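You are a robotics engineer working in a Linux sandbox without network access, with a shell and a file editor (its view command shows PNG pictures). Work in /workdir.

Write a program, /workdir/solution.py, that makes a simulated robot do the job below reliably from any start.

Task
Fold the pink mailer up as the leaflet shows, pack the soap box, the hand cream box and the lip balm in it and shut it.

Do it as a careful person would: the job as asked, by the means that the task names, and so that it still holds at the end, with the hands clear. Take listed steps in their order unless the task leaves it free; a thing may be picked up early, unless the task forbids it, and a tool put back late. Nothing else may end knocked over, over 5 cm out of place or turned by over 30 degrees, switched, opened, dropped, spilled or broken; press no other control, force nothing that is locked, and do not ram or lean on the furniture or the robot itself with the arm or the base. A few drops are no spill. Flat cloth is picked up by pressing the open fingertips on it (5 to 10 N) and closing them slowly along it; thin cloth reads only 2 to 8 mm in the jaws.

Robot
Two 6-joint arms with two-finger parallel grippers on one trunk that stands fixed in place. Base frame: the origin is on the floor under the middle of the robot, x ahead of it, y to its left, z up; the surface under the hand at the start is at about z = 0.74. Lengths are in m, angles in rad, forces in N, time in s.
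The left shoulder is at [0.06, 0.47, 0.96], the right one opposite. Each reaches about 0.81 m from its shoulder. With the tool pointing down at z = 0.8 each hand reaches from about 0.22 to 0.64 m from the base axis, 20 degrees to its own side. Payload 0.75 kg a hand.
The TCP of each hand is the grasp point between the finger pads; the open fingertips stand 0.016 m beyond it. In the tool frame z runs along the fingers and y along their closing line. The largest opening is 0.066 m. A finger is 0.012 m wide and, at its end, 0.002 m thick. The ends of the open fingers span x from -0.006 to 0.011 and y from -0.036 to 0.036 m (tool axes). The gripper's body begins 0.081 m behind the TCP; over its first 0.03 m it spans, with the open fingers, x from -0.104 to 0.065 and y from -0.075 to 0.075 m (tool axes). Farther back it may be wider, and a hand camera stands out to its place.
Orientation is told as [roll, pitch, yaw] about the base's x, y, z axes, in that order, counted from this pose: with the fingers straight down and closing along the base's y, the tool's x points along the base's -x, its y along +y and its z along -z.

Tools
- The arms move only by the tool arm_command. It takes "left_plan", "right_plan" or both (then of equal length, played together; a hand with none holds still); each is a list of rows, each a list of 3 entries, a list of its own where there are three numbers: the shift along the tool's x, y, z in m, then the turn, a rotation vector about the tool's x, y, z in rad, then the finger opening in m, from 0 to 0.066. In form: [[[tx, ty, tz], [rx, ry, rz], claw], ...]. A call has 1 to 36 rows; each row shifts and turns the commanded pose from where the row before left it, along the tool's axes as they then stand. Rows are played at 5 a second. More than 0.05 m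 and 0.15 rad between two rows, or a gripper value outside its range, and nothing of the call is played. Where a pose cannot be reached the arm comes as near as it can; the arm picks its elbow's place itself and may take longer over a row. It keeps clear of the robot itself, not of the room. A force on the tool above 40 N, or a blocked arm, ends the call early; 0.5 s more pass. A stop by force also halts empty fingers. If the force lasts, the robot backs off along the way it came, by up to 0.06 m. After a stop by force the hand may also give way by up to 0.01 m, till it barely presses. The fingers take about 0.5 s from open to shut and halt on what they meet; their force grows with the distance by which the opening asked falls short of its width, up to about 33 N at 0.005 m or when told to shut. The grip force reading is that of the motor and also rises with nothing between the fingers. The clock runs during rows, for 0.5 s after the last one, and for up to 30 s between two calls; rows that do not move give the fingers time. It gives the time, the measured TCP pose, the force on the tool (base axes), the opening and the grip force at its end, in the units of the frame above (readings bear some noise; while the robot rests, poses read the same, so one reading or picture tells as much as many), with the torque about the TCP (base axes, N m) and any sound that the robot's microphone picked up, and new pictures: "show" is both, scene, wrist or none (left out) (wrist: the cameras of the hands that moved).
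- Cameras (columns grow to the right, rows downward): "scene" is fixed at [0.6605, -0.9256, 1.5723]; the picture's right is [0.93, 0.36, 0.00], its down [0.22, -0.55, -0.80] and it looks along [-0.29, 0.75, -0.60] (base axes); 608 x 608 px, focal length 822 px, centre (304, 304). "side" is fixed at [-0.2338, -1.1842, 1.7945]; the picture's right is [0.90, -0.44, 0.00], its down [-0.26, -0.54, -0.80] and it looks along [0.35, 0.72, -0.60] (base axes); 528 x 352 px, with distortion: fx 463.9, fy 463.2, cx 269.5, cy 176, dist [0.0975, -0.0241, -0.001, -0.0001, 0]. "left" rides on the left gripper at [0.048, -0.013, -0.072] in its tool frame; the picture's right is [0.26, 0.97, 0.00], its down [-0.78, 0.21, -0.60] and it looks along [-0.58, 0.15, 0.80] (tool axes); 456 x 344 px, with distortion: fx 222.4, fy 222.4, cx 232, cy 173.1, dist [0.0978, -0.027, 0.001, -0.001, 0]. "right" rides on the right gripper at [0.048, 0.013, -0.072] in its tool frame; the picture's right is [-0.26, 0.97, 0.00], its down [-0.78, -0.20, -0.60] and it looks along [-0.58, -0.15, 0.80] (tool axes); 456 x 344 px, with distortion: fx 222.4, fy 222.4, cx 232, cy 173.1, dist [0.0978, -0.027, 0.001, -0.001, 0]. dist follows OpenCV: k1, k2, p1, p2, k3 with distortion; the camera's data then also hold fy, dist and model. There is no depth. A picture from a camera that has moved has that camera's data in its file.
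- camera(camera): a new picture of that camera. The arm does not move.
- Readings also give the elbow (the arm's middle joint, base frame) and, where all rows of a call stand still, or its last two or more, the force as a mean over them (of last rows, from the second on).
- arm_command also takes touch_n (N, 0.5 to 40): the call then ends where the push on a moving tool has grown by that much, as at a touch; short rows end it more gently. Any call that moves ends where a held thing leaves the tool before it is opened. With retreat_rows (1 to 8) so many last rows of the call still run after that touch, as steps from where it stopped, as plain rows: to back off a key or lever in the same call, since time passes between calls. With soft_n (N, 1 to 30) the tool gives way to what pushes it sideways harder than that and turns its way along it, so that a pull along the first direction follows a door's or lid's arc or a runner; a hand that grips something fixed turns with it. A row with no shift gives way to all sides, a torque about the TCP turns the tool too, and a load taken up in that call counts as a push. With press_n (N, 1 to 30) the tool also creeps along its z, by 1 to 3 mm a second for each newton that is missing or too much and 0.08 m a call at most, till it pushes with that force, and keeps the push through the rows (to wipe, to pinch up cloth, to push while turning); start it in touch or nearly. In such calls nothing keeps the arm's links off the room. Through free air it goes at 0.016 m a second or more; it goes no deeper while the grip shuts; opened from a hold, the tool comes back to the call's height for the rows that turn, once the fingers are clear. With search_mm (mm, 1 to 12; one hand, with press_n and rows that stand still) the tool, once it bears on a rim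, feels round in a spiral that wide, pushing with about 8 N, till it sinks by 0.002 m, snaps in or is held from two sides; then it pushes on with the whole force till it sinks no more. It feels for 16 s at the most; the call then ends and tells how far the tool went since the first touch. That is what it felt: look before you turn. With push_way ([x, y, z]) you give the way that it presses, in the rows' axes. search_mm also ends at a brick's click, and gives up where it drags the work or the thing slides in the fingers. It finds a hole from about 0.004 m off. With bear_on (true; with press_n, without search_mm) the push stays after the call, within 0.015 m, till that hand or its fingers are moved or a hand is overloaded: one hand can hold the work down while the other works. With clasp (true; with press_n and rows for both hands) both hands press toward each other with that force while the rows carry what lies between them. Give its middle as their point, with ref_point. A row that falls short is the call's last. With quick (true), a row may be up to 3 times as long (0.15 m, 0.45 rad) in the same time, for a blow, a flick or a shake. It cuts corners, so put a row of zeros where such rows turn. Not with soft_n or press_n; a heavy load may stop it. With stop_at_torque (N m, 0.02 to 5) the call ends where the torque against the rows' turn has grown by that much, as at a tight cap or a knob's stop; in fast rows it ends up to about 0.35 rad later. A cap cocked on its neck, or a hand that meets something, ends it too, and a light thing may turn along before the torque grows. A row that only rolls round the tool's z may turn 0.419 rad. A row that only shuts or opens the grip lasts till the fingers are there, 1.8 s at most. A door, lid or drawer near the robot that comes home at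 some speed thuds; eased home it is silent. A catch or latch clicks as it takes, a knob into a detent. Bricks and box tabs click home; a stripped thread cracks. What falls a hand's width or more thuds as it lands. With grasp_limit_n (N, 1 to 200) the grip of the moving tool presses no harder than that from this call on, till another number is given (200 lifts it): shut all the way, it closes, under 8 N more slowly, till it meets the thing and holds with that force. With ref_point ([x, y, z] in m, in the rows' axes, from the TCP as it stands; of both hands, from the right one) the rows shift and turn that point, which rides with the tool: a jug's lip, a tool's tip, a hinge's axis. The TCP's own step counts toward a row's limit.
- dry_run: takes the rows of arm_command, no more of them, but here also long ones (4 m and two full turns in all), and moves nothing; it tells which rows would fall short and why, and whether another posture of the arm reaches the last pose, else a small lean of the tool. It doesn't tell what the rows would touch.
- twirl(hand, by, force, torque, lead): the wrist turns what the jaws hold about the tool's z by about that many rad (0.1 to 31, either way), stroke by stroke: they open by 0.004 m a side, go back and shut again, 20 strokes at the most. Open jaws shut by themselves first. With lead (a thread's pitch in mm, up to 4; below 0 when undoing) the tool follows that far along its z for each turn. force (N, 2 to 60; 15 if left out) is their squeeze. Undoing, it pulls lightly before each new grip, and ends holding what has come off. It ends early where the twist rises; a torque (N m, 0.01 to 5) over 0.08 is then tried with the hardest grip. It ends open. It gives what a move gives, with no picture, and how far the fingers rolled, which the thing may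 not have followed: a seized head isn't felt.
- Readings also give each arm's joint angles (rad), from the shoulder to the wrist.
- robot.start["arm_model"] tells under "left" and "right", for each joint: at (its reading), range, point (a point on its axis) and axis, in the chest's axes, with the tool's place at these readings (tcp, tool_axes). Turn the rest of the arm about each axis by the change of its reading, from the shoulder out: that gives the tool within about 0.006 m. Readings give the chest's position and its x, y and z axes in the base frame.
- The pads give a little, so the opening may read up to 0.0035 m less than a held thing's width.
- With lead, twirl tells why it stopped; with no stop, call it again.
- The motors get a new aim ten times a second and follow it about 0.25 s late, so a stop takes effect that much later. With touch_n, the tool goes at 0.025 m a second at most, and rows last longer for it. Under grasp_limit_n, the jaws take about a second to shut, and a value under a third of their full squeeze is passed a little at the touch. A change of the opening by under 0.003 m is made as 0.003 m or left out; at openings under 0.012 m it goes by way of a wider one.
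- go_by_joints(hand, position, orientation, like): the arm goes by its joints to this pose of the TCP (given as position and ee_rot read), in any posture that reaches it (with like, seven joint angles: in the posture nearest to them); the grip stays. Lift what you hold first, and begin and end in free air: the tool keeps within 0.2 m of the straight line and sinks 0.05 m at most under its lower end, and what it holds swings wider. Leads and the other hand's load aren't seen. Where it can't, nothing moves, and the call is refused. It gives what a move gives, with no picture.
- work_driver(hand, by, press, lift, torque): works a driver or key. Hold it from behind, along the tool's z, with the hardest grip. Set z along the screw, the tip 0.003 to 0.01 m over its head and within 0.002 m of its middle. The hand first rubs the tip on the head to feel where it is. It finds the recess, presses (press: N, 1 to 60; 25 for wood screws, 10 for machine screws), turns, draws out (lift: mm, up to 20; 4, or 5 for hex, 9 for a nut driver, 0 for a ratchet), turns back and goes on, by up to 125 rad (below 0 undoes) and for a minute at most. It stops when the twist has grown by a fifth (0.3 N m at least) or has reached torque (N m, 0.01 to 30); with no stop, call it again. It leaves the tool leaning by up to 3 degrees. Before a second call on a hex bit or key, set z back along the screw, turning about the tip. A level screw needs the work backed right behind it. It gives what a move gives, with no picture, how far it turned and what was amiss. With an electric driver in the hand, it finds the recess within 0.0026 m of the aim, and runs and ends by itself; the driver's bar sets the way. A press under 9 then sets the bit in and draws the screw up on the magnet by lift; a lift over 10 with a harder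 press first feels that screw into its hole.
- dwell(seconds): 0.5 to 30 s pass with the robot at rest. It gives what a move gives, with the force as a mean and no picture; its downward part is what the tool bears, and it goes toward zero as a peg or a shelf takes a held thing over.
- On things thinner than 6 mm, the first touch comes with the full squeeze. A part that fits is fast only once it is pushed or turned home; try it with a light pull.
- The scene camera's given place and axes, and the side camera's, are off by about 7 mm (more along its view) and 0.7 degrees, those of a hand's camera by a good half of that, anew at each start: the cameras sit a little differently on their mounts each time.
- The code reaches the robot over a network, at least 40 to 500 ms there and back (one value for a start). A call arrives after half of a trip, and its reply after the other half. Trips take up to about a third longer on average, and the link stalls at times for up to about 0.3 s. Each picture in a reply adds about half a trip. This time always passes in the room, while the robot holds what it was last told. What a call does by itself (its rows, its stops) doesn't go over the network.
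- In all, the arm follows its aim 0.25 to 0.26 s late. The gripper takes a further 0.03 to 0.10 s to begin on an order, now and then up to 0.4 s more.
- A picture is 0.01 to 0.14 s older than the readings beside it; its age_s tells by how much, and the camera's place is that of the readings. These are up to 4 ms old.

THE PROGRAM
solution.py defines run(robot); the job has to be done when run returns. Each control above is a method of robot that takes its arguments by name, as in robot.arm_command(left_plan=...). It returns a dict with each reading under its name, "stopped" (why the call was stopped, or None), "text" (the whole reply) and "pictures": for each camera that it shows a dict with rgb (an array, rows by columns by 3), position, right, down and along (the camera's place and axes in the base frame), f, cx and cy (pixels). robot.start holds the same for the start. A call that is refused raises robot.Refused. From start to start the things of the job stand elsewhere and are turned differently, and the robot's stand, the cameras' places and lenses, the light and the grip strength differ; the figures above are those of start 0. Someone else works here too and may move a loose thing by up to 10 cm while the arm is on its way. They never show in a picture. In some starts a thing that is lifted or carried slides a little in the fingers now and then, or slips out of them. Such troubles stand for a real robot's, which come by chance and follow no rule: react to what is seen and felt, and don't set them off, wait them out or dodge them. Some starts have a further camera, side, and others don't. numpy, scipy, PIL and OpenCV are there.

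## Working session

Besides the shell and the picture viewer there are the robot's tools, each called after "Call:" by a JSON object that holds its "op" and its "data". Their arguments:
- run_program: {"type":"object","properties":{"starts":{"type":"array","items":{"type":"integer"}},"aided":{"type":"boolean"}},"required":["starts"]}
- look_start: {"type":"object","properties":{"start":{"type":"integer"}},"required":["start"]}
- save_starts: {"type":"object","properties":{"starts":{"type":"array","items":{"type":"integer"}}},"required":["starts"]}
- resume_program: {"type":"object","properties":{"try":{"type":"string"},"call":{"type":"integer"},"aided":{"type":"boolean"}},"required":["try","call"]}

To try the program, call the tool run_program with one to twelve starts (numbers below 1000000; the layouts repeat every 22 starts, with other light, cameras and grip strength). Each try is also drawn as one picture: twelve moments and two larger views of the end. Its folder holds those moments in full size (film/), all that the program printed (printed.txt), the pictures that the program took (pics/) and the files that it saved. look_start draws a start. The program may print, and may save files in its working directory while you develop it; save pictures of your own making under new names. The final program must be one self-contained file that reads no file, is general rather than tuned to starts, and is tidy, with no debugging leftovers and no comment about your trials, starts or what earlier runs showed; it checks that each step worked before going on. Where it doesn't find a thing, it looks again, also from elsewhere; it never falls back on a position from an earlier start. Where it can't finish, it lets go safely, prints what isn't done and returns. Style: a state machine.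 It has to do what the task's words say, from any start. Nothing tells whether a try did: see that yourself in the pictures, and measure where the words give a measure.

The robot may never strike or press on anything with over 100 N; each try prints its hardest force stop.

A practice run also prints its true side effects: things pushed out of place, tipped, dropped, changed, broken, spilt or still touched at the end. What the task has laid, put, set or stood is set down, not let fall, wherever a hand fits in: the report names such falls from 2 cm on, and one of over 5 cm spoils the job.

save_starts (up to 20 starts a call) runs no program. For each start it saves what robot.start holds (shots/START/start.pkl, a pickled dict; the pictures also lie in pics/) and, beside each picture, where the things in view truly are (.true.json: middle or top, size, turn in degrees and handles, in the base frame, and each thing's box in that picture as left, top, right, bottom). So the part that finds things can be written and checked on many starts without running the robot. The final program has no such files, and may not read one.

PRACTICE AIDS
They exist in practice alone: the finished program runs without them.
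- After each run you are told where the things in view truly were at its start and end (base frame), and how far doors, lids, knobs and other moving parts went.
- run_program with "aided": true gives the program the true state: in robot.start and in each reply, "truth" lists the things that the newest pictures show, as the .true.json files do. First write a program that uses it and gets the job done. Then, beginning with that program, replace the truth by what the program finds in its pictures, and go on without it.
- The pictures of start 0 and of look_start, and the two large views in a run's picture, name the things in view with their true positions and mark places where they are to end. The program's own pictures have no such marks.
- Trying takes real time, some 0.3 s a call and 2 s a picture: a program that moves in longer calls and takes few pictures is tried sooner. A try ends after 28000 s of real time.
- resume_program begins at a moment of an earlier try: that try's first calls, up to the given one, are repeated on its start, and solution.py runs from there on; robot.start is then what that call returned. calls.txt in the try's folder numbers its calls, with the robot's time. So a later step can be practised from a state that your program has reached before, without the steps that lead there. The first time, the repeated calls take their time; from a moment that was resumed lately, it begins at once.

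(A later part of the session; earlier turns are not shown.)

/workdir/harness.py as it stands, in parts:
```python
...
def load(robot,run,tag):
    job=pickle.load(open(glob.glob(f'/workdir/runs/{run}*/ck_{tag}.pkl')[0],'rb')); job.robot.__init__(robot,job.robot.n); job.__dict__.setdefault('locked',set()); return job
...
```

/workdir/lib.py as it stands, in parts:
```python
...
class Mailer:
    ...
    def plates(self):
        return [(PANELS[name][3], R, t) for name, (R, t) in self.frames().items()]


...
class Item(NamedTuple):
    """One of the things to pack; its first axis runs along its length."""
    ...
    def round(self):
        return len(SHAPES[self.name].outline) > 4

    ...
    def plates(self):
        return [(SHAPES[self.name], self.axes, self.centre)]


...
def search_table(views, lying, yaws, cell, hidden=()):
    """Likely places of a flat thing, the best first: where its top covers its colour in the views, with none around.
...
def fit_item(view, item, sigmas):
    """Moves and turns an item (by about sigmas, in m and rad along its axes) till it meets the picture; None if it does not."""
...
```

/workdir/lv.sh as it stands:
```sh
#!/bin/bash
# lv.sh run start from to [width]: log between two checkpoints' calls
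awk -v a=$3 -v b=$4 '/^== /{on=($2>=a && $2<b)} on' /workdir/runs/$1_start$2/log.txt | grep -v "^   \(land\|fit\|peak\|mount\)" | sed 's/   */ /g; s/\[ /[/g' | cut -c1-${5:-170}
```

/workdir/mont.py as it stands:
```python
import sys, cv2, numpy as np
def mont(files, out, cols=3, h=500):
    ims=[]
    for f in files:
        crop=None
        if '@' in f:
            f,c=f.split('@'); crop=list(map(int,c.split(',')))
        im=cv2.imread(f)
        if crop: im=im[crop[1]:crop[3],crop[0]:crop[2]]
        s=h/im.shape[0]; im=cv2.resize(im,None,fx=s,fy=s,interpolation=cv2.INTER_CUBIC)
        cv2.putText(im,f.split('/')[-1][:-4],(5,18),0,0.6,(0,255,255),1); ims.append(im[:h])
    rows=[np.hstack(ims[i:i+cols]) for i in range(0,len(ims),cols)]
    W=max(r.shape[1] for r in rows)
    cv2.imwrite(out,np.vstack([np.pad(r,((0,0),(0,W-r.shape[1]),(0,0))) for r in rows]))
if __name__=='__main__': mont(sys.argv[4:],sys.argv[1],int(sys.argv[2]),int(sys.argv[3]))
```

View /workdir/v/a.png

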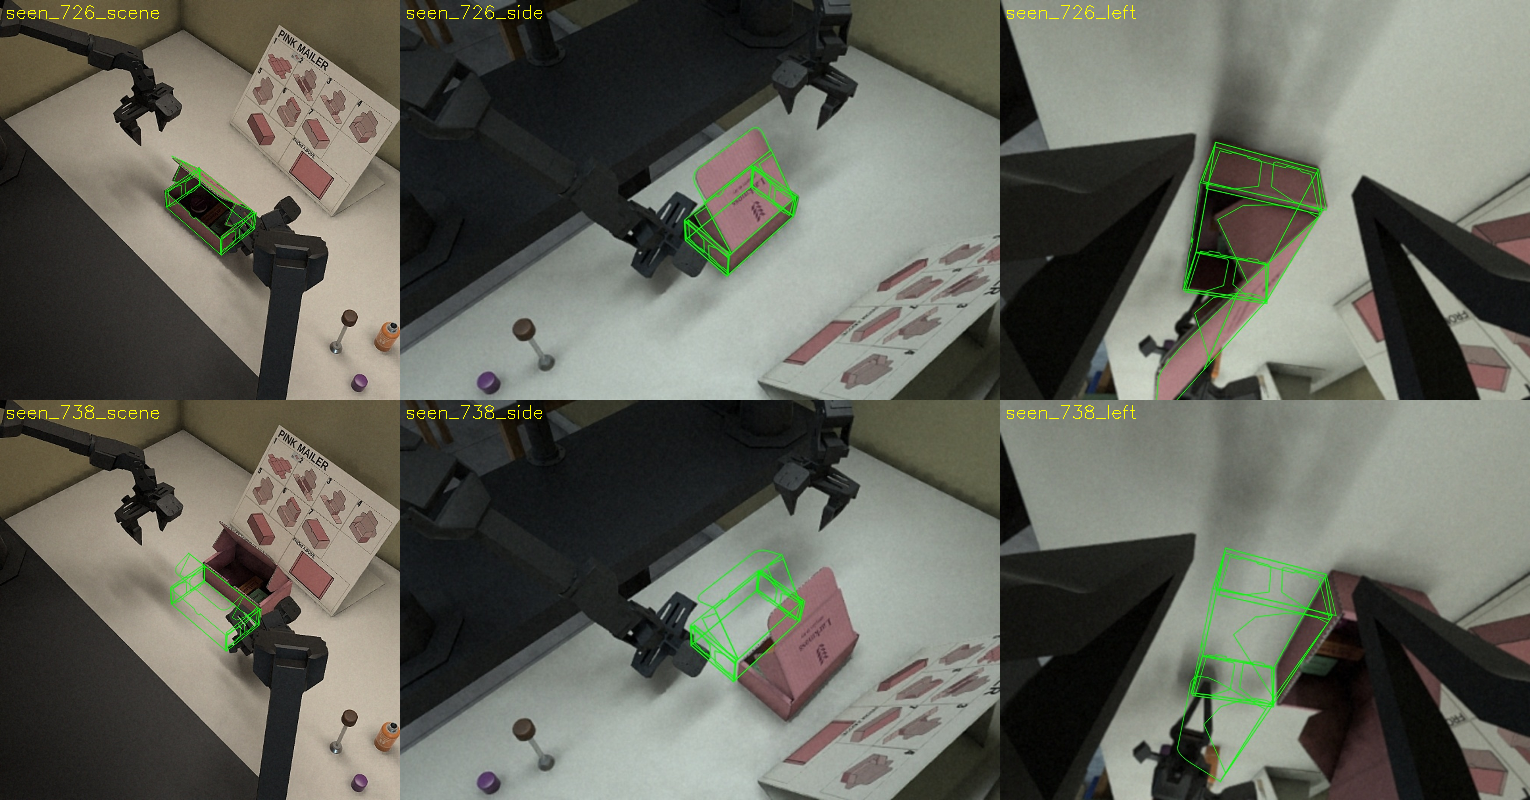

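```bash
cd /workdir && ./lv.sh 079 18 130 340 190; echo; ./lv.sh 079 13 443 642 190
```

```text
== 142 raise the back wall (0) t=243
 #154 SEEN 0.264 0.017 1 share 0.76 n 1106 err 2 4 -1|
#164 pinched l tip [169.3 91.6 10.3] lag [2.7 3.7 -1.3] F [3.1 -3.4 0. ] gap 2.2
#165 (88, 8, 0, 0, 5) l tip [46.5 91.9 114.4] lag [8.9 6.1 2.5] F [0.2 -7.3 2. ] gap 2.2
#167 (45, 0, 10) l tip [129.7 92.8 82. ] lag [8.5 5.5 0.8] F [-3.6 0.7 1.2] gap 2.2
 #177 SEEN 0.387 0.023 1 share 0.86 n 1800 err 1 4 -0| back 41/? lid -1/? L.wing 9/9
== 177 fold the back wall (0) t=301
 #189 SEEN 0.387 0.021 1 share 0.87 n 1293 err 2 2 -1|
#199 pinched l tip [121.8 96.9 61.9] lag [0.1 1.2 -0.7] F [-2.4 1.6 0.8] gap 2.2
#200 (118, -24, 0, 2, 9) l tip [30.8 96.5 87.3] lag [-2.7 1.4 -4.4] F [2.6 -0.8 11.7] gap 2.9
#202 (145, -24, 0, 1, 9) l tip [-8.8 92.6 66.1] lag [2.8 5.3 -4.9] F [-1.3 3.4 15. ] gap 2.9
#204 (116, -24, 0, 2, 9) l tip [26.9 93.9 84.7] lag [3.7 4. -0.9] F [-1.4 -0.3 10.3] gap 2.9
#213 (81, -4, 10) l tip [71.3 94. 88.4] lag [1.1 4.2 0.2] F [-0.1 -1.6 0.4] gap 1.9
 #222 SEEN 0.388 0.020 0 share 0.85 n 1568 err 2 3 -1| lid -7/? L.wing 8/10
== 222 fold the front wall (0) t=391
#237 slid l tip [-2.5 145.6 2.4] lag [1.6 0.7 0.2] F [-5.8 2.5 10. ] gap 0.0
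#237 slid r tip [2.8 -145.1 4.1] lag [-0.6 0.8 0.7] F [-5.9 -3.5 10.3] gap 0.0
 #247 SEEN 0.401 0.020 1 share 0.84 n 1563 err 1 3 -0|
#255 pinched l tip [73.7 96.3 88.7] lag [0.5 1.9 -0.6] F [-2.5 0.9 1.8] gap 2.2
 #259 SEEN 0.398 0.016 2 share 0.73 n 1065 err 2 3 -1| back 81/74 lid -7/-2
 #262 T: ([0.399, 0.013, 0.751], 2, 9) L.lid wing 6, L.back ear -1, lid -6, back 68, R.front ear 1
 #264 ! right hand out of reach, approached as far as the arm can: row 1 (row 1: the arm would meet the robot's body; short by 0.007 m and 0.017 rad)
MISHAP a hand cannot get there
 #268 ! right hand out of reach, approached as far as the arm can: row 1 (row 1: the arm would meet the robot's body; short by 0.004 m and 0.017 rad)
 #275 SEEN 0.401 0.020 1 share 0.87 n 1745 err 2 3 -1| back 71/? lid -10/? L.front ear 2/? R.front ear 3/1
== 275 fold the front wall (1) t=480
#287 pinched l tip [91.2 98.6 85. ] lag [-0.9 -0.4 -2.2] F [-2.9 0.3 -0.1] gap 1.9
 #291 SEEN 0.401 0.018 2 share 0.87 n 1358 err 2 3 -1|
 #294 T: ([0.398, 0.014, 0.761], 2, 20) L.lid wing 8, L.back ear -1, lid -8, back 68
 #295 ! right hand out of reach, approached as far as the arm can: row 3 (row 3: the arm would meet the robot's body; short by 0.008 m and 0.0 rad)
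MISHAP a hand cannot get there
 #299 ! right hand out of reach, approached as far as the arm can: row 1 (row 1: the arm would meet the robot's body; short by 0.003 m and 0.0 rad)
 #306 SEEN 0.397 0.019 2 share 0.87 n 1706 err 2 3 -0| back 67/? lid -12/? L.front ear 3/0 L.wing 10/9
== 306 fold the front wall (2) t=536
#315 pinched l tip [96.7 97.1 80.3] lag [0. 1.2 -0.6] F [-1.1 0.4 0.9] gap 2.2
 #319 SEEN 0.397 0.013 4 share 0.66 n 982 err 7 2 -0| lid -12/-5
 #322 T: ([0.392, 0.012, 0.767], 3, 26) L.lid wing 8, L.back ear -1, lid -7, back 67, R.front ear 1
 #323 ! right hand out of reach, approached as far as the arm can: row 3 (row 3: the arm would meet the robot's body; short by 0.018 m and 0.0 rad)
MISHAP a hand cannot get there
 #335 SEEN 0.388 0.017 3 share 0.89 n 1793 err 2 4 -1| front -0/? back 65/? lid -11/-7 L.wing 9/9
== 335 fold the front wall (3) t=592
HALT
 #336 T: ([0.386, 0.013, 0.742], 4, 0) L.lid wing 9, L.back ear -1, R.back ear -1, lid -7

== 443 lock the right wall (0) t=766
 #451 SEEN 0.420 0.012 -1 share 0.86 n 815 err 5 3 0|
459 raised [79.3 91.2 14.1 88.8 nan] roll 105.3 gap 48.0 grip 0.1 F [-2.8 -2.6 2.7] tip [33. -66.1 70.9]
MISHAP a fingertip found nothing to press on
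 #482 SEEN 0.415 0.047 -2 share 0.73 n 940 err 5 2 -0| back 89/? lid -9/-8 R.outer 42/43 R.top 32/56 R.inner 12/4
== 482 lock the right wall (1) t=835
 #491 SEEN 0.416 0.045 -2 share 0.76 n 584 err 5 1 0| R.outer 58/? R.top 32/56 R.inner 12/4
499 raised [66.5 90.9 17.9 88.8 nan] roll 108.8 gap 47.4 grip 0.1 F [-7. -5.9 9.2] tip [33.2 -66.8 71.9]
508 rolled [70.3 86. 23.4 nan nan] roll 109.4 gap 31.3 grip 5.3 F [-11. -12. 26.5] tip [41.9 -91.9 69.9]
 #509 STOP stopped in row 6 (right hand): the force on the tool passed its limit at 40 N (the reading [-0.9, 0.1, 4.2] [-0.3, -1.1, 3.9]
MISHAP stopped in row 6 (right hand): the force on the tool passed its limit at 40 N (the readings are from after the stop); the commanded pose is now the measured one
 #522 SEEN 0.416 0.053 -0 share 0.77 n 962 err 4 2 -0| back 87/? lid -5/? R.outer 42/43 R.top 44/56 R.inner 62/12
== 522 lock the right wall (2) t=906
 #533 SEEN 0.417 0.053 -0 share 0.75 n 552 err 5 2 -0| R.outer 43/? R.top 44/56 R.inner 62/12
541 raised [88.5 89.2 22. 89.1 nan] roll 111.2 gap 46.5 grip 2.0 F [-11.3 -14.8 19.3] tip [36.1 -96.4 57.6]
 #553 STOP stopped in row 11 (right hand): the held thing left the tool; the commanded pose is now th [-0.2, 0.1, 2.8] [0.4, -0.6, 1.2]
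556 rolled [88.9 98.2 49.6 nan 88.5] roll 147.8 gap 29.8 grip 1.1 F [-0.9 -1. 1.6] tip [31.8 -91.4 38.5]
559 low [89.1 98.3 60.1 nan 88.5] roll 158.4 gap 29.8 grip 0.6 F [-2.1 -3.4 3.1] tip [37.1 -91.5 19.4]
562 shut [89.8 75.9 104.3 nan 88.4] roll 180.2 gap 8.4 grip 26.5 F [0.5 7. -2.2] tip [35.8 -82.6 22.4]
 #563 ! heard: click, click
567 pressed 0 [90.4 80.7 99.6 88.9 88.6] roll 180.3 gap 9.0 grip 5.7 F [0.4 -5.4 28. ] tip [36. -84. 12.3]
571 seated [90.4 80.8 98.5 88.9 89.1] roll 179.3 gap 18.0 grip 0.0 F [-0.4 -3.1 32.1] tip [35.2 -84.2 11.7]
 #581 SEEN 0.413 0.064 -1 share 0.78 n 1097 err 5 2 -1| back 92/? lid -11/-8 L.inner 90/85 R.outer 91/90 R.top 90/81 R.inner 90/98
== 581 pack the soap box (0) t=993
 #593 SEEN 0.404 0.022 1 share 0.85 n 1197 err 5 2 -0| R.top 90/81
#602 gripped soap box r tip [162. -241.3 5.4] lag [-2.9 2.4 -0.8] F [-0.4 0.5 0.6] gap 43.7
 #606 STOP stopped in row 19 (right hand): the held thing left the tool; the commanded pose is now th [0.6, -0.8, -0.3] [-0.2, -0.7, -0.1]
 #606 ! heard: thud
MISHAP stopped in row 19 (right hand): the held thing left the tool; the commanded pose is now the measured one
 #607 STOP stopped in row 10 (right hand): the force on the tool changed by as much as was asked; the [-1.4, 1.2, -1.0] [-0.4, -0.6, 3.2]
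 #618 SEEN 0.405 0.023 1 share 0.86 n 1178 err 5 2 -0| L.wing 9/9 R.top 90/81 R.inner 90/98 R.wing 1/1
 in box soap box 0.0
== 618 pack the soap box (1) t=1085
 items {'hand': [470.0, -355.0, [2.0, 3.0]], 'lip ': [532.0, 375.0, [3.0, -2.0]]} 2360
MISHAP the soap box is not in sight
 #642 SEEN 0.404 0.023 0 share 0.76 n 1160 err 4 2 -1| L.wing 10/9 R.top 90/81 R.inner 90/98 R.wing -5/1
 in box soap box 0.0
```

```bash
cd /workdir && cp solution.py stub.py && cat > solution.py <<'E'
import numpy as np
def run(robot):
    def go(rows):
        r=robot.arm_command(right_plan=[[s,[0,0,0],0.066] for s in rows])
        print(np.round(r['right_position'],3),[l[:230] for l in r['text'].split('\n') if 'reach' in l])
    print(robot.start['right_position'])
    go([[0,0,0.045]]*6)
    go([[0.02,0,0]]*7)
    go([[0,0,0]])
    go([[-0.02,0,0]]*7)
    go([[0.02,0,0]]*9+[[-0.02,0,0]]*9)
E
sed -n 1,302p src/c_vision.py
```

```text
# ---------------------------------------------------------------- pictures

class View:
    """A picture with its camera, and maps of its colours that do not depend on the light."""

    def __init__(self, picture):
        self.rgb = np.asarray(picture['rgb'])
        axes = np.array([picture['right'], picture['down'], picture['along']], float).T
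        self.given = self.pose = np.array(picture['position'], float), Rotation.from_matrix(axes).as_matrix()
        self.focal = vec(picture['f'], picture.get('fy', picture['f']))
        self.centre = vec(picture['cx'], picture['cy'])
        self.dist = np.array(picture.get('dist', np.zeros(5)), float)
        smooth = cv2.GaussianBlur(self.rgb.astype(np.float32), (0, 0), 0.7)
        logs = np.log(smooth + 6)
        self.bright = smooth.max(axis=2) / np.percentile(smooth.max(axis=2), 90)
        magenta = logs[..., 0] + logs[..., 2] - 2 * logs[..., 1]
        warm = logs[..., 0] - logs[..., 2]
        grey = (self.bright > 0.55) & (np.abs(magenta) < 0.2) & (np.abs(warm) < 0.4)
        if grey.sum() > 500:
            magenta, warm = magenta - np.median(magenta[grey]), warm - np.median(warm[grey])
        self.dark = (self.bright < 0.3) & ((magenta < 0.45) | (self.bright < 0.12))
        pink = (magenta > 0.2) & (magenta < 0.55) & (warm > 0.05) & (warm < 0.35)
        self.bare = (self.bright > 0.45) & (pink | (np.abs(magenta) < 0.12) & (np.abs(warm) < 0.15))
        solid = cv2.morphologyEx(np.uint8(~self.bare), cv2.MORPH_OPEN, np.ones((3, 3)))
        regions = cv2.connectedComponents(np.pad(solid, 1, constant_values=1))[1]
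        self.surroundings = cv2.dilate(np.uint8(regions == regions[0, 0]), np.ones((3, 3)))[1:-1, 1:-1] > 0
        self.marks = {'soap box': magenta < -0.2, 'hand cream box': warm - np.abs(magenta) / 2 > 0.35, 'lip balm': magenta > 0.72}
        self.tints = {name: np.clip(tint, 0, 1) for name, tint in (
            ('mailer', magenta / 0.38), ('soap box', -magenta / 0.36),
            ('hand cream box', (warm - np.abs(magenta) / 2) / 0.55), ('lip balm', (magenta + 3 * np.minimum(warm, 0)) / 0.3))}

    def project(self, points, pose=None):
        position, axes = pose or self.pose
        q = (points - position) @ axes
        depth = np.maximum(q[..., 2], 1e-3)
        x, y = q[..., 0] / depth, q[..., 1] / depth
        k1, k2, p1, p2, k3 = self.dist
        r2 = np.minimum(x * x + y * y, 2.5)
        gain = 1 + r2 * (k1 + r2 * (k2 + r2 * k3))
        lens = np.stack([x * gain + (2 * p1 * x * y + p2 * (r2 + 2 * x * x)) * (r2 < 2.5),
                         y * gain + (2 * p2 * x * y + p1 * (r2 + 2 * y * y)) * (r2 < 2.5)], -1)
        return np.clip(lens * self.focal + self.centre, -2e4, 2e4)

    def inside(self, pixels, margin=0):
        rows, cols = self.dark.shape
        return ((pixels[..., 0] >= margin) & (pixels[..., 0] <= cols - 1 - margin)
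                & (pixels[..., 1] >= margin) & (pixels[..., 1] <= rows - 1 - margin))

    def normals(self, points, ways, pose):
        """Pixels of points on lines, and the lines' normals in the picture."""
        pixels = self.project(points, pose)
        along = self.project(points + 0.001 * ways, pose) - pixels
        return pixels, along[:, ::-1] * [1, -1] / (np.linalg.norm(along, axis=1, keepdims=True) + 1e-9)

    def silhouette(self, plates, pose=None, scale=1):
        position, axes = pose or self.pose
        mask = np.zeros(np.multiply(self.dark.shape, scale), np.uint8)
        for plate, R, t in plates:
            sides = np.roll(plate.outline, -1, axis=0) - plate.outline
            dense = (plate.outline[:, None] + sides[:, None] * np.linspace(0, 1, 8, endpoint=False)[:, None])
            for layer in np.linspace(-1, 1, 3 + round(plate.half[2] / 0.0006) // 4 * 4):
                points = (dense.reshape(-1, 3) + layer * plate.half) @ R.T + t
                points = points[(points - position) @ axes[:, 2] > 0.01]
                if len(points) > 2:
                    pixels = (self.project(points, pose) + 0.5) * scale - 0.5
                    cv2.fillPoly(mask, [np.round(pixels * 8).astype(np.int32)], 1, shift=3)
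        return mask


def sample(image, pixels):
    grid = np.asarray(pixels, np.float32)
    flat = grid.reshape(-1, grid.shape[-2], 2)
    values = cv2.remap(np.asarray(image, np.float32), flat, None, cv2.INTER_LINEAR, borderMode=cv2.BORDER_REPLICATE)
    return values.reshape(grid.shape[:-1])


def nudged(pose, change):
    return pose[0] + change[:3], turn(change[3:6]) @ pose[1]


def find_steps(view, tint, blind, pixels, normals, reach):
    """Along each normal, the nearest place where the tint falls away. Gives which were found, and their pixels."""
    steps = np.arange(-reach - 4, reach + 4.1)
    line = pixels[:, None] + steps[:, None] * normals[:, None]
    values, hidden = sample(tint, line), (sample(blind, line) > 0.5) | ~view.inside(line)

    def mean(profile, shifts):
        return sum(profile[:, 4 + k:len(steps) - 4 + k] for k in shifts) / len(shifts)

    drop = mean(values, (-3, -2, -1)) - mean(values, (1, 2, 3))
    usable = (mean(hidden * 1.0, (-4, -3, 3, 4)) == 0) & (drop > 0.45)
    score = np.where(usable, drop - 0.3 * np.abs(steps[4:-4]) / max(reach, 6), -1)
    best, rows = score.argmax(1), np.arange(len(pixels))
    window = values[rows[:, None], best[:, None] + np.arange(1, 8)]
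    high, low = window[:, :2].mean(1), window[:, -2:].mean(1)
    share = np.clip((window - low[:, None]) / np.maximum(high - low, 0.2)[:, None], 0, 1)
    return score[rows, best] > 0, pixels + (steps[best + 4] + share.sum(1) - 3.5)[:, None] * normals


def robust_step(residuals, p, sigmas, reach):
    """One Gauss-Newton step on residuals in pixels, with Gaussian priors about zero.

    Gives the new parameters, their covariance and the number of residuals that agree with them.
    """
    r = residuals(p)
    jacobian = np.stack([(residuals(p + step * 0.01) - r) / 0.01 for step in np.diag(sigmas)], 1)
    move = np.zeros(len(p))
    for scale in (reach / 2, reach / 3, reach / 4, reach / 5):
        weights = 0.3 / (1 + ((r + jacobian @ move) / max(scale, 0.8)) ** 2) ** 2 / max(scale, 1)
        normal = jacobian.T @ (jacobian * weights[:, None]) + np.eye(len(p))
        move = -np.linalg.solve(normal, jacobian.T @ (weights * r) + p / sigmas)
    agree = int((np.abs(r + jacobian @ move) < 1.5).sum())
    return p + move * sigmas, np.linalg.inv(normal) * np.outer(sigmas, sigmas), agree


def match_outline(view, thing, pose, reach):
    """Pairs the silhouette of a thing with the picture's edges.

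    Gives the indices of the rim points, their outward normals, the pixels found and the number of points in sight.
    """
    plates, points = thing.plates(), rim_points(thing)
    pixels, normals = view.normals(points, np.vstack([plate.ways @ R.T for plate, R, _ in plates]), pose)
    across = pixels[:, None] + vec(-3, -1, 1, 3)[:, None] * normals[:, None]
    cover = sample(view.silhouette(plates, pose, 2), (across + 0.5) * 2 - 0.5) > 0.5
    outward = cover[:, :2].all(1) & ~cover[:, 2:].any(1)
    inward = cover[:, 2:].all(1) & ~cover[:, :2].any(1)
    normals[inward] *= -1
    index = np.flatnonzero((outward | inward) & view.inside(pixels, 4) & ((points - pose[0]) @ pose[1][:, 2] > 0.02))
    if len(index) == 0:
        return index, normals[index], pixels[index], 0
    found, edges = find_steps(view, view.tints[thing.name], view.dark, pixels[index], normals[index], reach)
    in_sight = int((sample(view.dark, across[index]) < 0.5).all(1).sum())
    return index[found], normals[index][found], edges[found], in_sight


class Fit(NamedTuple):
    values: np.ndarray
    covariance: np.ndarray
    agree: int      # points of the silhouette that lie on an edge
    share: float    # their share of those in sight


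def refine(views, state_of, sigmas, reaches=(24, 16, 10, 6, 4, 3)):
    """Fits parameters so that a thing's silhouette meets the pictures'.

    state_of(parameters) gives the thing and one camera pose for each view.
    """
    sigmas = np.asarray(sigmas, float)
    fit = Fit(np.zeros(len(sigmas)), np.diag(sigmas ** 2), 0, 0.0)
    for reach in reaches:
        thing, poses = state_of(fit.values)
        matches = [match_outline(view, thing, pose, reach) for view, pose in zip(views, poses)]

        def residuals(p):
            model, cameras = state_of(p)
            points = rim_points(model)
            return np.concatenate([((view.project(points[index], pose) - edges) * normals).sum(1)
                                   for view, pose, (index, normals, edges, _) in zip(views, cameras, matches)])

        if sum(len(match[0]) for match in matches) >= 8:
            values, covariance, agree = robust_step(residuals, fit.values, sigmas, reach)
            fit = Fit(values, covariance, agree, agree / max(sum(match[3] for match in matches), 1))
    return fit


def overlap(views, thing):
    """How well a thing's silhouette covers its colour in the views, and nothing else."""
    return sum(((2 * view.tints[thing.name] - 1) * ~view.dark)[view.silhouette(thing.plates()) > 0].sum() for view in views)


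def fit_mount(views):
    """How a hand camera sits off its given pose (tool frame), from the outline of the fingertips; None if unseen."""
    lines = (((18.6, 8.8, -20), (11.5, -1.4, 11), 14), ((7, 0, 16), (1.2, 0, 16), 6), ((-1.3, 0, 13), (-6.9, 0, -20), 14))
    ways = np.vstack([[-s * unit(np.subtract(b, a) * vec(1, s, 1))] * n for s in (1, -1) for a, b, n in lines])
    finger = np.vstack([np.linspace(a, b, n) for a, b, n in lines]) / 1000

    def outline(view, p):
        play = p[6:].reshape(-1, 2)[views.index(view)]
        points = [(finger + vec(0, view.gap / 2 + shift, 0)) * (1, s, 1) for s, shift in zip((1, -1), play)]
        return view.normals(np.vstack(points), ways, nudged(view.in_tool, p))

    sigmas = np.r_[0.003, 0.003, 0.004, 0.007, 0.007, 0.007, [0.0007] * 2 * len(views)]
    values, agree = np.zeros(len(sigmas)), 0
    for reach in (24, 18, 12, 8, 5, 3):
        lines_seen = [outline(view, values) for view in views]
        steps = [find_steps(view, np.clip((0.6 - view.bright) / 0.45, 0, 1), view.bright < 0, *line, reach)
                 for view, line in zip(views, lines_seen)]

        def residuals(p):
            return np.concatenate([((outline(view, p)[0] - edges) * normals).sum(1)[found]
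                                   for view, (_, normals), (found, edges) in zip(views, lines_seen, steps)])

        values, _, agree = robust_step(residuals, values, sigmas, reach)
    log('   mount', round(agree / len(ways) / len(views), 2), values[:6] * [1e3, 1e3, 1e3, 57, 57, 57], values[6:] * 1e3)
    return values[:6] if agree > 0.4 * len(ways) * len(views) else None


def search_table(views, lying, yaws, cell, hidden=()):
    """Likely places of a flat thing, the best first: where its top covers its colour in the views, with none around.

    lying(x, y, yaw) makes the thing.
    """
    plate, _, centre = lying(0, 0, 0).plates()[0]
    x, y = np.meshgrid(np.arange(0.0, 0.8, cell), np.arange(-0.6, 0.6, cell), indexing='ij')
    grid = np.stack([x, y, np.full_like(x, centre[2] + plate.half[2])], -1)
    votes, voters = np.zeros_like(x), np.zeros_like(x)
    for view in views:
        pixels, tint = view.project(grid), view.tints[lying(0, 0, 0).name]
        blind = view.dark | view.surroundings & (tint < 0.8) | cv2.dilate(view.silhouette(hidden), np.ones((5, 5))).astype(bool)
        in_sight = view.inside(pixels) * (1 - sample(blind, pixels))
        votes += (2 * sample(tint, pixels) - 1) * in_sight
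        voters += in_sight
    reach = int(np.linalg.norm(rim_points(lying(0, 0, 0))[:, :2], axis=1).max() / cell) + 7
    evidence = np.pad(votes / np.maximum(voters, 1), reach).astype(np.float32)
    best, best_yaw = np.full_like(x, -1), np.zeros_like(x)
    for yaw in yaws:
        shape = np.zeros((2 * reach + 1, 2 * reach + 1), np.uint8)
        for plate, R, t in lying(0, 0, yaw).plates():
            cv2.fillPoly(shape, [np.round((plate.outline @ R.T + t)[:, 1::-1] / cell + reach).astype(np.int32)], 1)
        around = cv2.dilate(shape, np.ones((13, 13))) - shape
        inner = cv2.matchTemplate(evidence, (shape / shape.sum()).astype(np.float32), cv2.TM_CCORR)
        outer = cv2.matchTemplate(np.maximum(evidence, 0), (around / around.sum()).astype(np.float32), cv2.TM_CCORR)
        best_yaw[inner - outer > best] = yaw
        best = np.maximum(best, inner - outer)
    best[np.hypot(x - SHOULDER[0], np.abs(y) - SHOULDER[1]) > 0.73] = -1
    while best.max() > 0.1:
        peak = np.unravel_index(best.argmax(), best.shape)
        log('   peak', round(best[peak], 2))
        yield lying(x[peak], y[peak], best_yaw[peak])
        best[np.hypot(x - x[peak], y - y[peak]) < 0.05] = -1


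def search_blank(views):
    return next(search_table(views, Mailer, range(-180, 180, 3), 0.005), None)


def search_mailer(views, mailer):
    """Places near the given one at which the mailer, folded as it is, would lie on its colour in the views."""
    points, scores = face_points(mailer)[::4] - mailer.origin, {}
    shifts = np.array(list(product(np.arange(-0.12, 0.121, 0.015), np.arange(-0.12, 0.121, 0.015), [0])))
    for yaw in range(-48, 49, 8):
        total = 0
        for view in views:
            pixels = view.project(mailer.origin + shifts[:, None] + points @ rz(yaw).T)
            total += np.mean(sample((view.tints['mailer'] - 0.6) * ~view.dark, pixels) * view.inside(pixels), axis=1)
        scores[(*shifts[total.argmax(), :2], yaw)] = total.max()
    return [mailer.moved(*move) for move in sorted(scores, key=scores.get, reverse=True)[:3]]


def shifted_between(before, after, blank):
    """Whether the blank has moved between two pictures of a fixed camera."""
    places = []
    for view in before, after:
        fit = refine([view], lambda p: (blank.moved(*p), [view.given]), [0.02, 0.02, 6])
        places.append(np.r_[fit.values / (0.004, 0.004, 1.5), fit.share / 0.25])
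    log('   shift', *places)
    return np.abs(places[0] - places[1]).max() > 1


def seen_in_box(views, name, mailer):
    """Whether a view shows a good part of the item's top inside the box."""
    floor = np.array([[mailer.point(u, v, CARD + 16) for u in range(-52, 53, 2)] for v in range(-86, 87, 2)])
    area = max(4e-6 * sample(view.marks[name] & (view.bright > 0.15), view.project(floor)).sum() for view in views if view.arm)
    log('   in box', name, round(area / cv2.contourArea(np.float32(SHAPES[name].outline[:, :2])), 2))
    return area > 0.25 * cv2.contourArea(np.float32(SHAPES[name].outline[:, :2]))


def search_item(views, name, mailer):
    """Where the item lies on the table, or None."""
    disc = Item.lying(name, 0, 0, 0).round
    for guess in islice(search_table(views, partial(Item.lying, name), [0] if disc else range(0, 180, 6), 0.0025,
                                     mailer.plates() if disc else ()), 4):
        if sum(fit_item(view, guess, [0.006, 0.006, 0.001, 0.01, 0.01, 0.1]) is not None for view in views) >= 2:
            return guess
    return None


def fit_item(view, item, sigmas):
    """Moves and turns an item (by about sigmas, in m and rad along its axes) till it meets the picture; None if it does not."""
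    def state_of(p):
        return item._replace(centre=item.centre + item.axes @ p[:3], axes=item.axes @ turn(p[3:] * (1, 1, not item.round))), [view.pose]

    fit = refine([view], state_of, sigmas, (20, 14, 10, 6, 4, 3))
    log('   fit', f'{fit.share:.2f}/{fit.agree}', fit.values * [1e3, 1e3, 1e3, 57, 57, 57])
    return state_of(fit.values)[0] if fit.share > 0.55 and fit.agree > 12 else None


def find_clutter(views, items):
    """Points in the other things that stand on the table: columns under places through which no view sees the table."""
    x, y, z = np.meshgrid(np.arange(0.2, 0.62, 0.007), np.arange(-0.6, 0.6, 0.007), TABLE + np.arange(0.025, 0.16, 0.008), indexing='ij')
    grid = np.stack([x, y, z], -1).reshape(len(x), -1, 3)
    free, witnesses = np.zeros(grid.shape[:2], bool), np.zeros(grid.shape[:2])
    for view in views:
        pixels = view.project(grid)
        known = np.zeros_like(view.bare)
        for item in items:
            known |= (cv2.dilate(view.silhouette(item.plates()), np.ones((7, 7))) > 0) & (view.bright > 0.45)
        free |= view.inside(pixels) & (sample(cv2.erode(np.uint8(view.bare | known), np.ones((5, 5))), pixels) > 0.5)
        witnesses += view.inside(pixels) & (sample(~(view.bare | view.surroundings | known), pixels) > 0.5)
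    lumps, _ = ndimage.label((~free & (witnesses >= 2)).reshape(x.shape), np.ones((3, 3, 3)))
    filled = (lumps > 0) & (np.bincount(lumps.ravel())[lumps] >= 5)
    return grid.reshape(*x.shape, 3)[np.logical_or.accumulate(filled[..., ::-1], axis=2)[..., ::-1]]
```

Call:
{"op": "run_program", "data": {"starts": [1], "aided": true}}

```text
start 1: the program ran to its end; ended at 9 s after 5 calls; force stops 0; side effects: none; picture: runs/080_start1/film.png
truly, at the start (base frame, m): pink mailer middle [0.324, 0.023, 0.741], turned -86.0 degrees; soap box middle [0.33, -0.261, 0.748], turned -8.0 degrees; pink mailer inside top [0.328, 0.023, 0.743], turned -86.0 degrees; hand cream box middle [0.449, -0.359, 0.748], turned -97.0 degrees; lip balm middle [0.584, 0.282, 0.748], turned -57.0 degrees; pink mailer left back ear middle [0.402, 0.149, 0.741], turned to 0.0 degrees (shut 90.0, open 0.0); pink mailer left outer wall middle [0.315, 0.152, 0.741], turned to -0.0 degrees (shut 90.0, open 0.0); pink mailer left wall top middle [0.312, 0.187, 0.741], turned to 0.0 degrees (shut 90.0, open 0.0); pink mailer left lid wing middle [0.49, 0.145, 0.741], turned to 0.0 degrees (shut 90.0, open 0.0); pink mailer left inner wall middle [0.309, 0.221, 0.741], turned to 0.0 degrees (shut 90.0, open 0.0); pink mailer back wall middle [0.412, 0.029, 0.741], turned to -0.0 degrees (shut 90.0, open 0.0); pink mailer lid middle [0.498, 0.035, 0.741], turned to -0.0 degrees (shut 90.0, open 0.0); pink mailer left front ear middle [0.229, 0.136, 0.741], turned to -0.0 degrees (shut 90.0, open 0.0); pink mailer front wall middle [0.237, 0.016, 0.741], turned to 0.0 degrees (shut 90.0, open 0.0); pink mailer right wall top middle [0.336, -0.142, 0.741], turned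 to 0.0 degrees (shut 90.0, open 0.0); pink mailer right inner wall middle [0.339, -0.176, 0.741], turned to 0.0 degrees (shut 90.0, open 0.0)
truly, at the end (base frame, m): pink mailer middle [0.324, 0.023, 0.741], turned -86.0 degrees; soap box middle [0.33, -0.261, 0.748], turned -8.0 degrees; pink mailer inside top [0.328, 0.023, 0.743], turned -86.0 degrees; hand cream box middle [0.449, -0.359, 0.748], turned -97.0 degrees; lip balm middle [0.584, 0.282, 0.748], turned -57.0 degrees; pink mailer right front ear middle [0.247, -0.104, 0.741], turned to -0.0 degrees (shut 90.0, open 0.0); pink mailer right wall top middle [0.336, -0.142, 0.741], turned to 0.0 degrees (shut 90.0, open 0.0); pink mailer right outer wall middle [0.334, -0.107, 0.741], turned to -0.0 degrees (shut 90.0, open 0.0); pink mailer right inner wall middle [0.339, -0.176, 0.741], turned to 0.0 degrees (shut 90.0, open 0.0); pink mailer front wall middle [0.237, 0.016, 0.741], turned to 0.0 degrees (shut 90.0, open 0.0); pink mailer left back ear middle [0.402, 0.149, 0.741], turned to 0.0 degrees (shut 90.0, open 0.0); pink mailer right back ear middle [0.42, -0.091, 0.741], turned to 0.0 degrees (shut 90.0, open 0.0); pink mailer left outer wall middle [0.315, 0.152, 0.741], turned to -0.0 degrees (shut 90.0, open 0.0); pink mailer left wall top middle [0.312, 0.187, 0.741], turned to 0.0 degrees (shut 90.0, open 0.0); pink mailer left lid wing middle [0.49, 0.145, 0.741], turned to 0.0 degrees (shut 90.0, open 0.0); pink mailer left inner wall middle [0.309, 0.221, 0.741], turned to 0.0 degrees (shut 90.0, open 0.0)
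truly, parts that move: pink mailer left back ear turns from 90 (shut) to 0 (open) degrees: 0 at the start, 0 to 0 on the way, 0 at the end; pink mailer left outer wall turns from 90 (shut) to 0 (open) degrees: -0 at the start, -0 to -0 on the way, -0 at the end; pink mailer left wall top turns from 90 (shut) to 0 (open) degrees: 0 at the start, 0 to 0 on the way, 0 at the end; pink mailer left lid wing turns from 90 (shut) to 0 (open) degrees: 0 at the start, 0 to 0 on the way, 0 at the end; pink mailer left inner wall turns from 90 (shut) to 0 (open) degrees: 0 at the start, 0 to 0 on the way, 0 at the end; pink mailer back wall turns from 90 (shut) to 0 (open) degrees: -0 at the start, -0 to -0 on the way, -0 at the end; pink mailer lid turns from 90 (shut) to 0 (open) degrees: -0 at the start, -0 to -0 on the way, -0 at the end; pink mailer left front ear turns from 90 (shut) to 0 (open) degrees: -0 at the start, -0 to -0 on the way, -0 at the end
[0.3175, -0.1548, 1.0503]
[ 0.317 -0.158  0.788] []
[ 0.208 -0.159  0.78 ] ["right hand out of reach, approached as far as the arm can: row 6 (row 6: the arm would meet the robot's body; short by 0.006 m and 0.0 rad)"]
[ 0.208 -0.16   0.78 ] []
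[ 0.338 -0.16   0.783] []
[ 0.208 -0.16   0.78 ] ["right hand out of reach, approached as far as the arm can: row 8 (row 8: the arm would meet the robot's body; short by 0.02 m and 0.0 rad)"]
```

```bash
cd /workdir && cp stub.py solution.py; sed -n 600,609p runs/079_start13/calls.txt; awk '/^== 618/,/^== 642/' runs/079_start13/log.txt | cut -c1-80 | head -50;  python mont.py v/a.png 3 400 runs/079_start13/seen_618_{scene,right,left}.jpg
```

```text
600 1030.2 s arm_command
601 1031.3 s arm_command
602 1033.7 s arm_command
603 1034.9 s arm_command
604 1042.9 s arm_command
605 1050.7 s arm_command
606 1055.5 s arm_command
607 1060.6 s arm_command
608 1064.8 s arm_command
609 1066.4 s arm_command
== 618 pack the soap box (1) t=1085
   peak 0.74
   fit 0.00/0 [0. 0. 0. 0. 0. 0.]
   fit 1.00/36 [ 2.  -3.4  0.   0.   0.  -0.3]
   fit 0.00/0 [0. 0. 0. 0. 0. 0.]
   fit 1.00/33 [ 0.8 -3.5  0.   0.  -0.  -1.5]
   fit 0.00/0 [0. 0. 0. 0. 0. 0.]
   fit 1.00/64 [ 0.8 -8.6  0.2  0.  -0.  -0.7]
   fit 0.00/0 [0. 0. 0. 0. 0. 0.]
   fit 0.81/55 [-0.1 -1.9  0.  -0.   0.  -1. ]
   fit 1.00/63 [ 1.8 -1.7  0.   0.  -0.  -0.8]
   fit 1.00/62 [ 1.4 -1.4 -0.   0.  -0.  -0.7]
   peak 0.71
   fit 0.68/19 [-2.1  0.3 -0.  -0.   0.   0. ]
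   fit 0.00/0 [0. 0. 0. 0. 0. 0.]
   fit 0.76/22 [ 3.7  0.3 -0.  -0.  -0.   0. ]
   fit 0.00/0 [0. 0. 0. 0. 0. 0.]
   fit 0.61/17 [ 4.6  2.5  0.1  0.  -0.   0. ]
   fit 0.00/0 [0. 0. 0. 0. 0. 0.]
   fit 1.00/30 [ 1.6  4.1 -0.  -0.  -0.   0. ]
   fit 0.00/0 [0. 0. 0. 0. 0. 0.]
   fit 0.67/18 [ 0.6  0.7  0.   0.  -0.   0. ]
   fit 1.00/32 [ 1.7  1.3 -0.  -0.  -0.   0. ]
  items {'hand': [470.0, -355.0, [2.0, 3.0]], 'lip ': [532.0, 375.0, [3.0, -2.0]
MISHAP the soap box is not in sight
  #642 SEEN 0.404 0.023 0 share 0.76 n 1160 err 4 2 -1| L.wing 10/9 R.top 90/81 
   in box soap box 0.0
== 642 pack the soap box (2) t=1122
```

View /workdir/v/a.png

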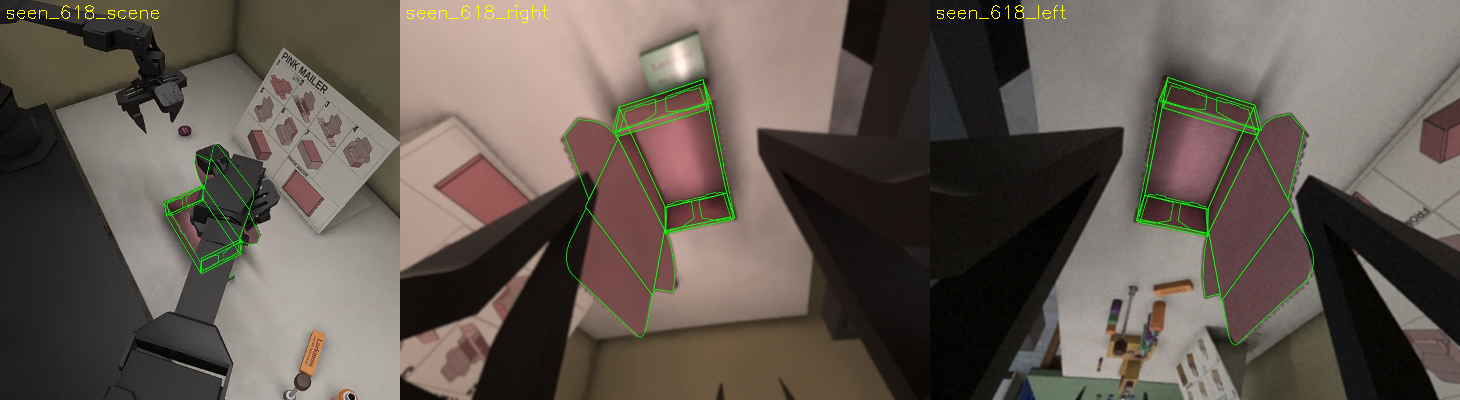

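```bash
cd /workdir && grep -h -E " (raised|rolled) " runs/07[3-9]*/log.txt | sed 's/   */ /g' | cut -c1-140; ls runs/079_start13/scan*; cat > t25.py <<'E'
import sys,pickle,glob; sys.path.insert(0,'/workdir')
import lib; from lib import *
import harness
lib.log=lambda *a: print(*a) if 'peak' in a[0] or 'fit' in a[0] and not a[1].startswith('0.00') else None
j=pickle.load(open('runs/079_start13/ck_618.pkl','rb'))
for f in sorted(glob.glob('runs/079_start13/scan_6*.pkl')):
    views=pickle.load(open(f,'rb')); print(f)
    name='soap box'
    for g in islice(search_table(views,partial(Item.lying,name),range(0,180,6),0.0025,j.mailer.plates()),1):
        print(g.centre*1e3,g.yaw); [fit_item(v,g,[0.006, 0.006, 0.001, 0.01, 0.01, 0.1]) for v in views]
E
python t25.py; cat build.py
```

```text
757 raised [ 89.9 69.4 109.6 86.9 91.3] roll 179.0 gap 45.1 grip 0.0 F [-1.5 1.5 0.3] tip [ 9.5 111. 47.2]
770 rolled [ 89.9 69.2 109.7 nan nan] roll 178.9 gap 30.7 grip 0.8 F [-0.4 1.2 2. ] tip [12.5 91. 43.5]
834 raised [82.3 39.9 71.6 86.6 91.2] roll 111.5 gap 44.5 grip 0.1 F [-4.3 5.5 19.2] tip [ 16.5 104.6 64.4]
843 rolled [83.6 48.3 63. nan nan] roll 111.3 gap 44.2 grip 7.2 F [-11.7 14.9 27.2] tip [19. 99.3 63.2]
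455 raised [84.5 66.9 25.7 88.3 72.3] roll 92.6 gap 48.4 grip 0.3 F [-1.9 2.2 3.8] tip [ 3.5 63.2 76.1]
499 rolled [89.6 85.3 60.7 88.2 nan] roll 146.0 gap 30.9 grip 1.2 F [0.6 1.5 2.5] tip [13. 91.3 42.9]
569 raised [80.1 84. 21.1 88. 87.4] roll 105.1 gap 48.4 grip 0.1 F [-1.4 -2.2 2.1] tip [ 2.5 -65.7 69.3]
577 rolled [90.4 86. 60.7 88.1 87.7] roll 146.7 gap 30.2 grip 3.4 F [-2.8 -4.8 4.5] tip [ 12.8 -98.1 39.4]
452 raised [87.7 65.6 25.8 88.3 72.5] roll 91.4 gap 48.5 grip 0.4 F [-1.5 0.9 5.6] tip [34.2 59.3 76.7]
470 rolled [90.4 91.7 52. nan 88. ] roll 143.7 gap 29.6 grip 1.6 F [-0.6 2.6 3. ] tip [37.2 91.7 42.9]
506 raised [84.5 79.6 21.1 88.5 nan] roll 100.7 gap 47.6 grip 0.1 F [-2.6 -1.4 2.7] tip [ 32.3 -65.1 70.7]
514 rolled [90.1 81.6 67.9 nan 87.9] roll 149.5 gap 28.9 grip 0.7 F [-1.3 -4. 2.2] tip [ 36.3 -94.7 39.5]
398 raised [84.8 63.1 30.6 87. 69.1] roll 93.7 gap 48.0 grip 0.0 F [-4.2 2.1 3.3] tip [33.1 60.4 74.2]
417 rolled [90.4 82.6 57.3 nan 87.9] roll 139.9 gap 30.4 grip 2.1 F [-1.6 4.6 4.3] tip [39.1 95.3 44.3]
459 raised [79.3 91.2 14.1 88.8 nan] roll 105.3 gap 48.0 grip 0.1 F [-2.8 -2.6 2.7] tip [ 33. -66.1 70.9]
499 raised [66.5 90.9 17.9 88.8 nan] roll 108.8 gap 47.4 grip 0.1 F [-7. -5.9 9.2] tip [ 33.2 -66.8 71.9]
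508 rolled [70.3 86. 23.4 nan nan] roll 109.4 gap 31.3 grip 5.3 F [-11. -12. 26.5] tip [ 41.9 -91.9 69.9]
541 raised [88.5 89.2 22. 89.1 nan] roll 111.2 gap 46.5 grip 2.0 F [-11.3 -14.8 19.3] tip [ 36.1 -96.4 57.6]
556 rolled [88.9 98.2 49.6 nan 88.5] roll 147.8 gap 29.8 grip 1.1 F [-0.9 -1. 1.6] tip [ 31.8 -91.4 38.5]
474 raised [88.5 63.2 23.9 88.5 69.6] roll 87.1 gap 48.3 grip 0.0 F [-3.7 2.1 4.9] tip [37. 60.9 76.5]
491 rolled [90.4 99.2 40.3 nan 88. ] roll 139.5 gap 29.8 grip 2.7 F [-0.4 2.8 4.5] tip [39.4 91.8 44.6]
532 raised [85.5 85.6 10.9 nan nan] roll 96.5 gap 48.3 grip 0.1 F [-1.5 -0.9 2.2] tip [ 33.4 -65.3 70.6]
543 rolled [90.4 91.4 55.1 nan 87.8] roll 146.5 gap 28.2 grip 1.7 F [-1.8 -3.1 3.7] tip [ 36.7 -90.5 41.8]
442 raised [86.2 67.7 18.7 87.7 72.1] roll 86.4 gap 47.6 grip 0.1 F [-2.2 2.4 4.4] tip [33.3 61.4 76.8]
461 rolled [90.4 88.9 50.1 nan 87.4] roll 139.0 gap 30.3 grip 2.2 F [-2.1 3.6 4.3] tip [37.3 93.5 44.7]
508 raised [89.5 50.9 48.1 88.4 nan] roll 99.0 gap 47.9 grip 0.1 F [-3. -0.4 3.6] tip [ 33. -61.5 71.9]
516 rolled [90.4 70.1 78.6 nan 87.7] roll 148.7 gap 28.6 grip 1.9 F [-0.8 -4.2 4. ] tip [ 37. -94.1 40.9]
runs/079_start13/scan_040.pkl
runs/079_start13/scan_634.pkl
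runs/079_start13/scan_658.pkl
runs/079_start13/scan_634.pkl
   peak 0.43
[ 382.5 -107.5  748.5] 6.000000000000001
   fit 1.14/16 [ 0.6  6.1  0.1  0.   0.  -2.7]
   fit 1.00/30 [-0.3  4.6 -0.  -0.  -0.  -3.7]
   fit 0.46/34 [ 0.5  2.   0.1  0.  -0.  -4.7]
   fit 0.98/58 [-2.2  5.2  0.1 -0.   0.  -4.5]
   fit 0.47/25 [ 1.   4.6  0.1  0.   0.  -4. ]
   fit 0.27/18 [-0.   2.2 -0.   0.  -0.  -1.9]
runs/079_start13/scan_658.pkl
   peak 0.6
[ 380.  -110.   748.5] 6.000000000000001
   fit 0.96/69 [-0.6  2.3  0.1 -0.1  0.  -3.6]
   fit 0.44/24 [ 3.7  6.8  0.1  0.   0.  -3.8]
   fit 0.28/19 [ 0.6  4.2 -0.1  0.  -0.  -1.5]
"""python build.py -> lib.py (dev) and final.py (self-contained)"""
import glob,re,ast
files=sorted(glob.glob('/workdir/src/[a-z]_*.py'))
join=lambda fs:'\n\n\n'.join(open(f).read().rstrip('\n') for f in fs)+'\n'
open('/workdir/lib.py','w').write(join(files))
text='\n'.join(l for l in join(files[:-1]).split('\n') if not re.match(r'\s*(st|truth|save|log|seen|seen_items|wlog)\(',l))
ast.parse(text); open('/workdir/final.py','w').write(text)
```

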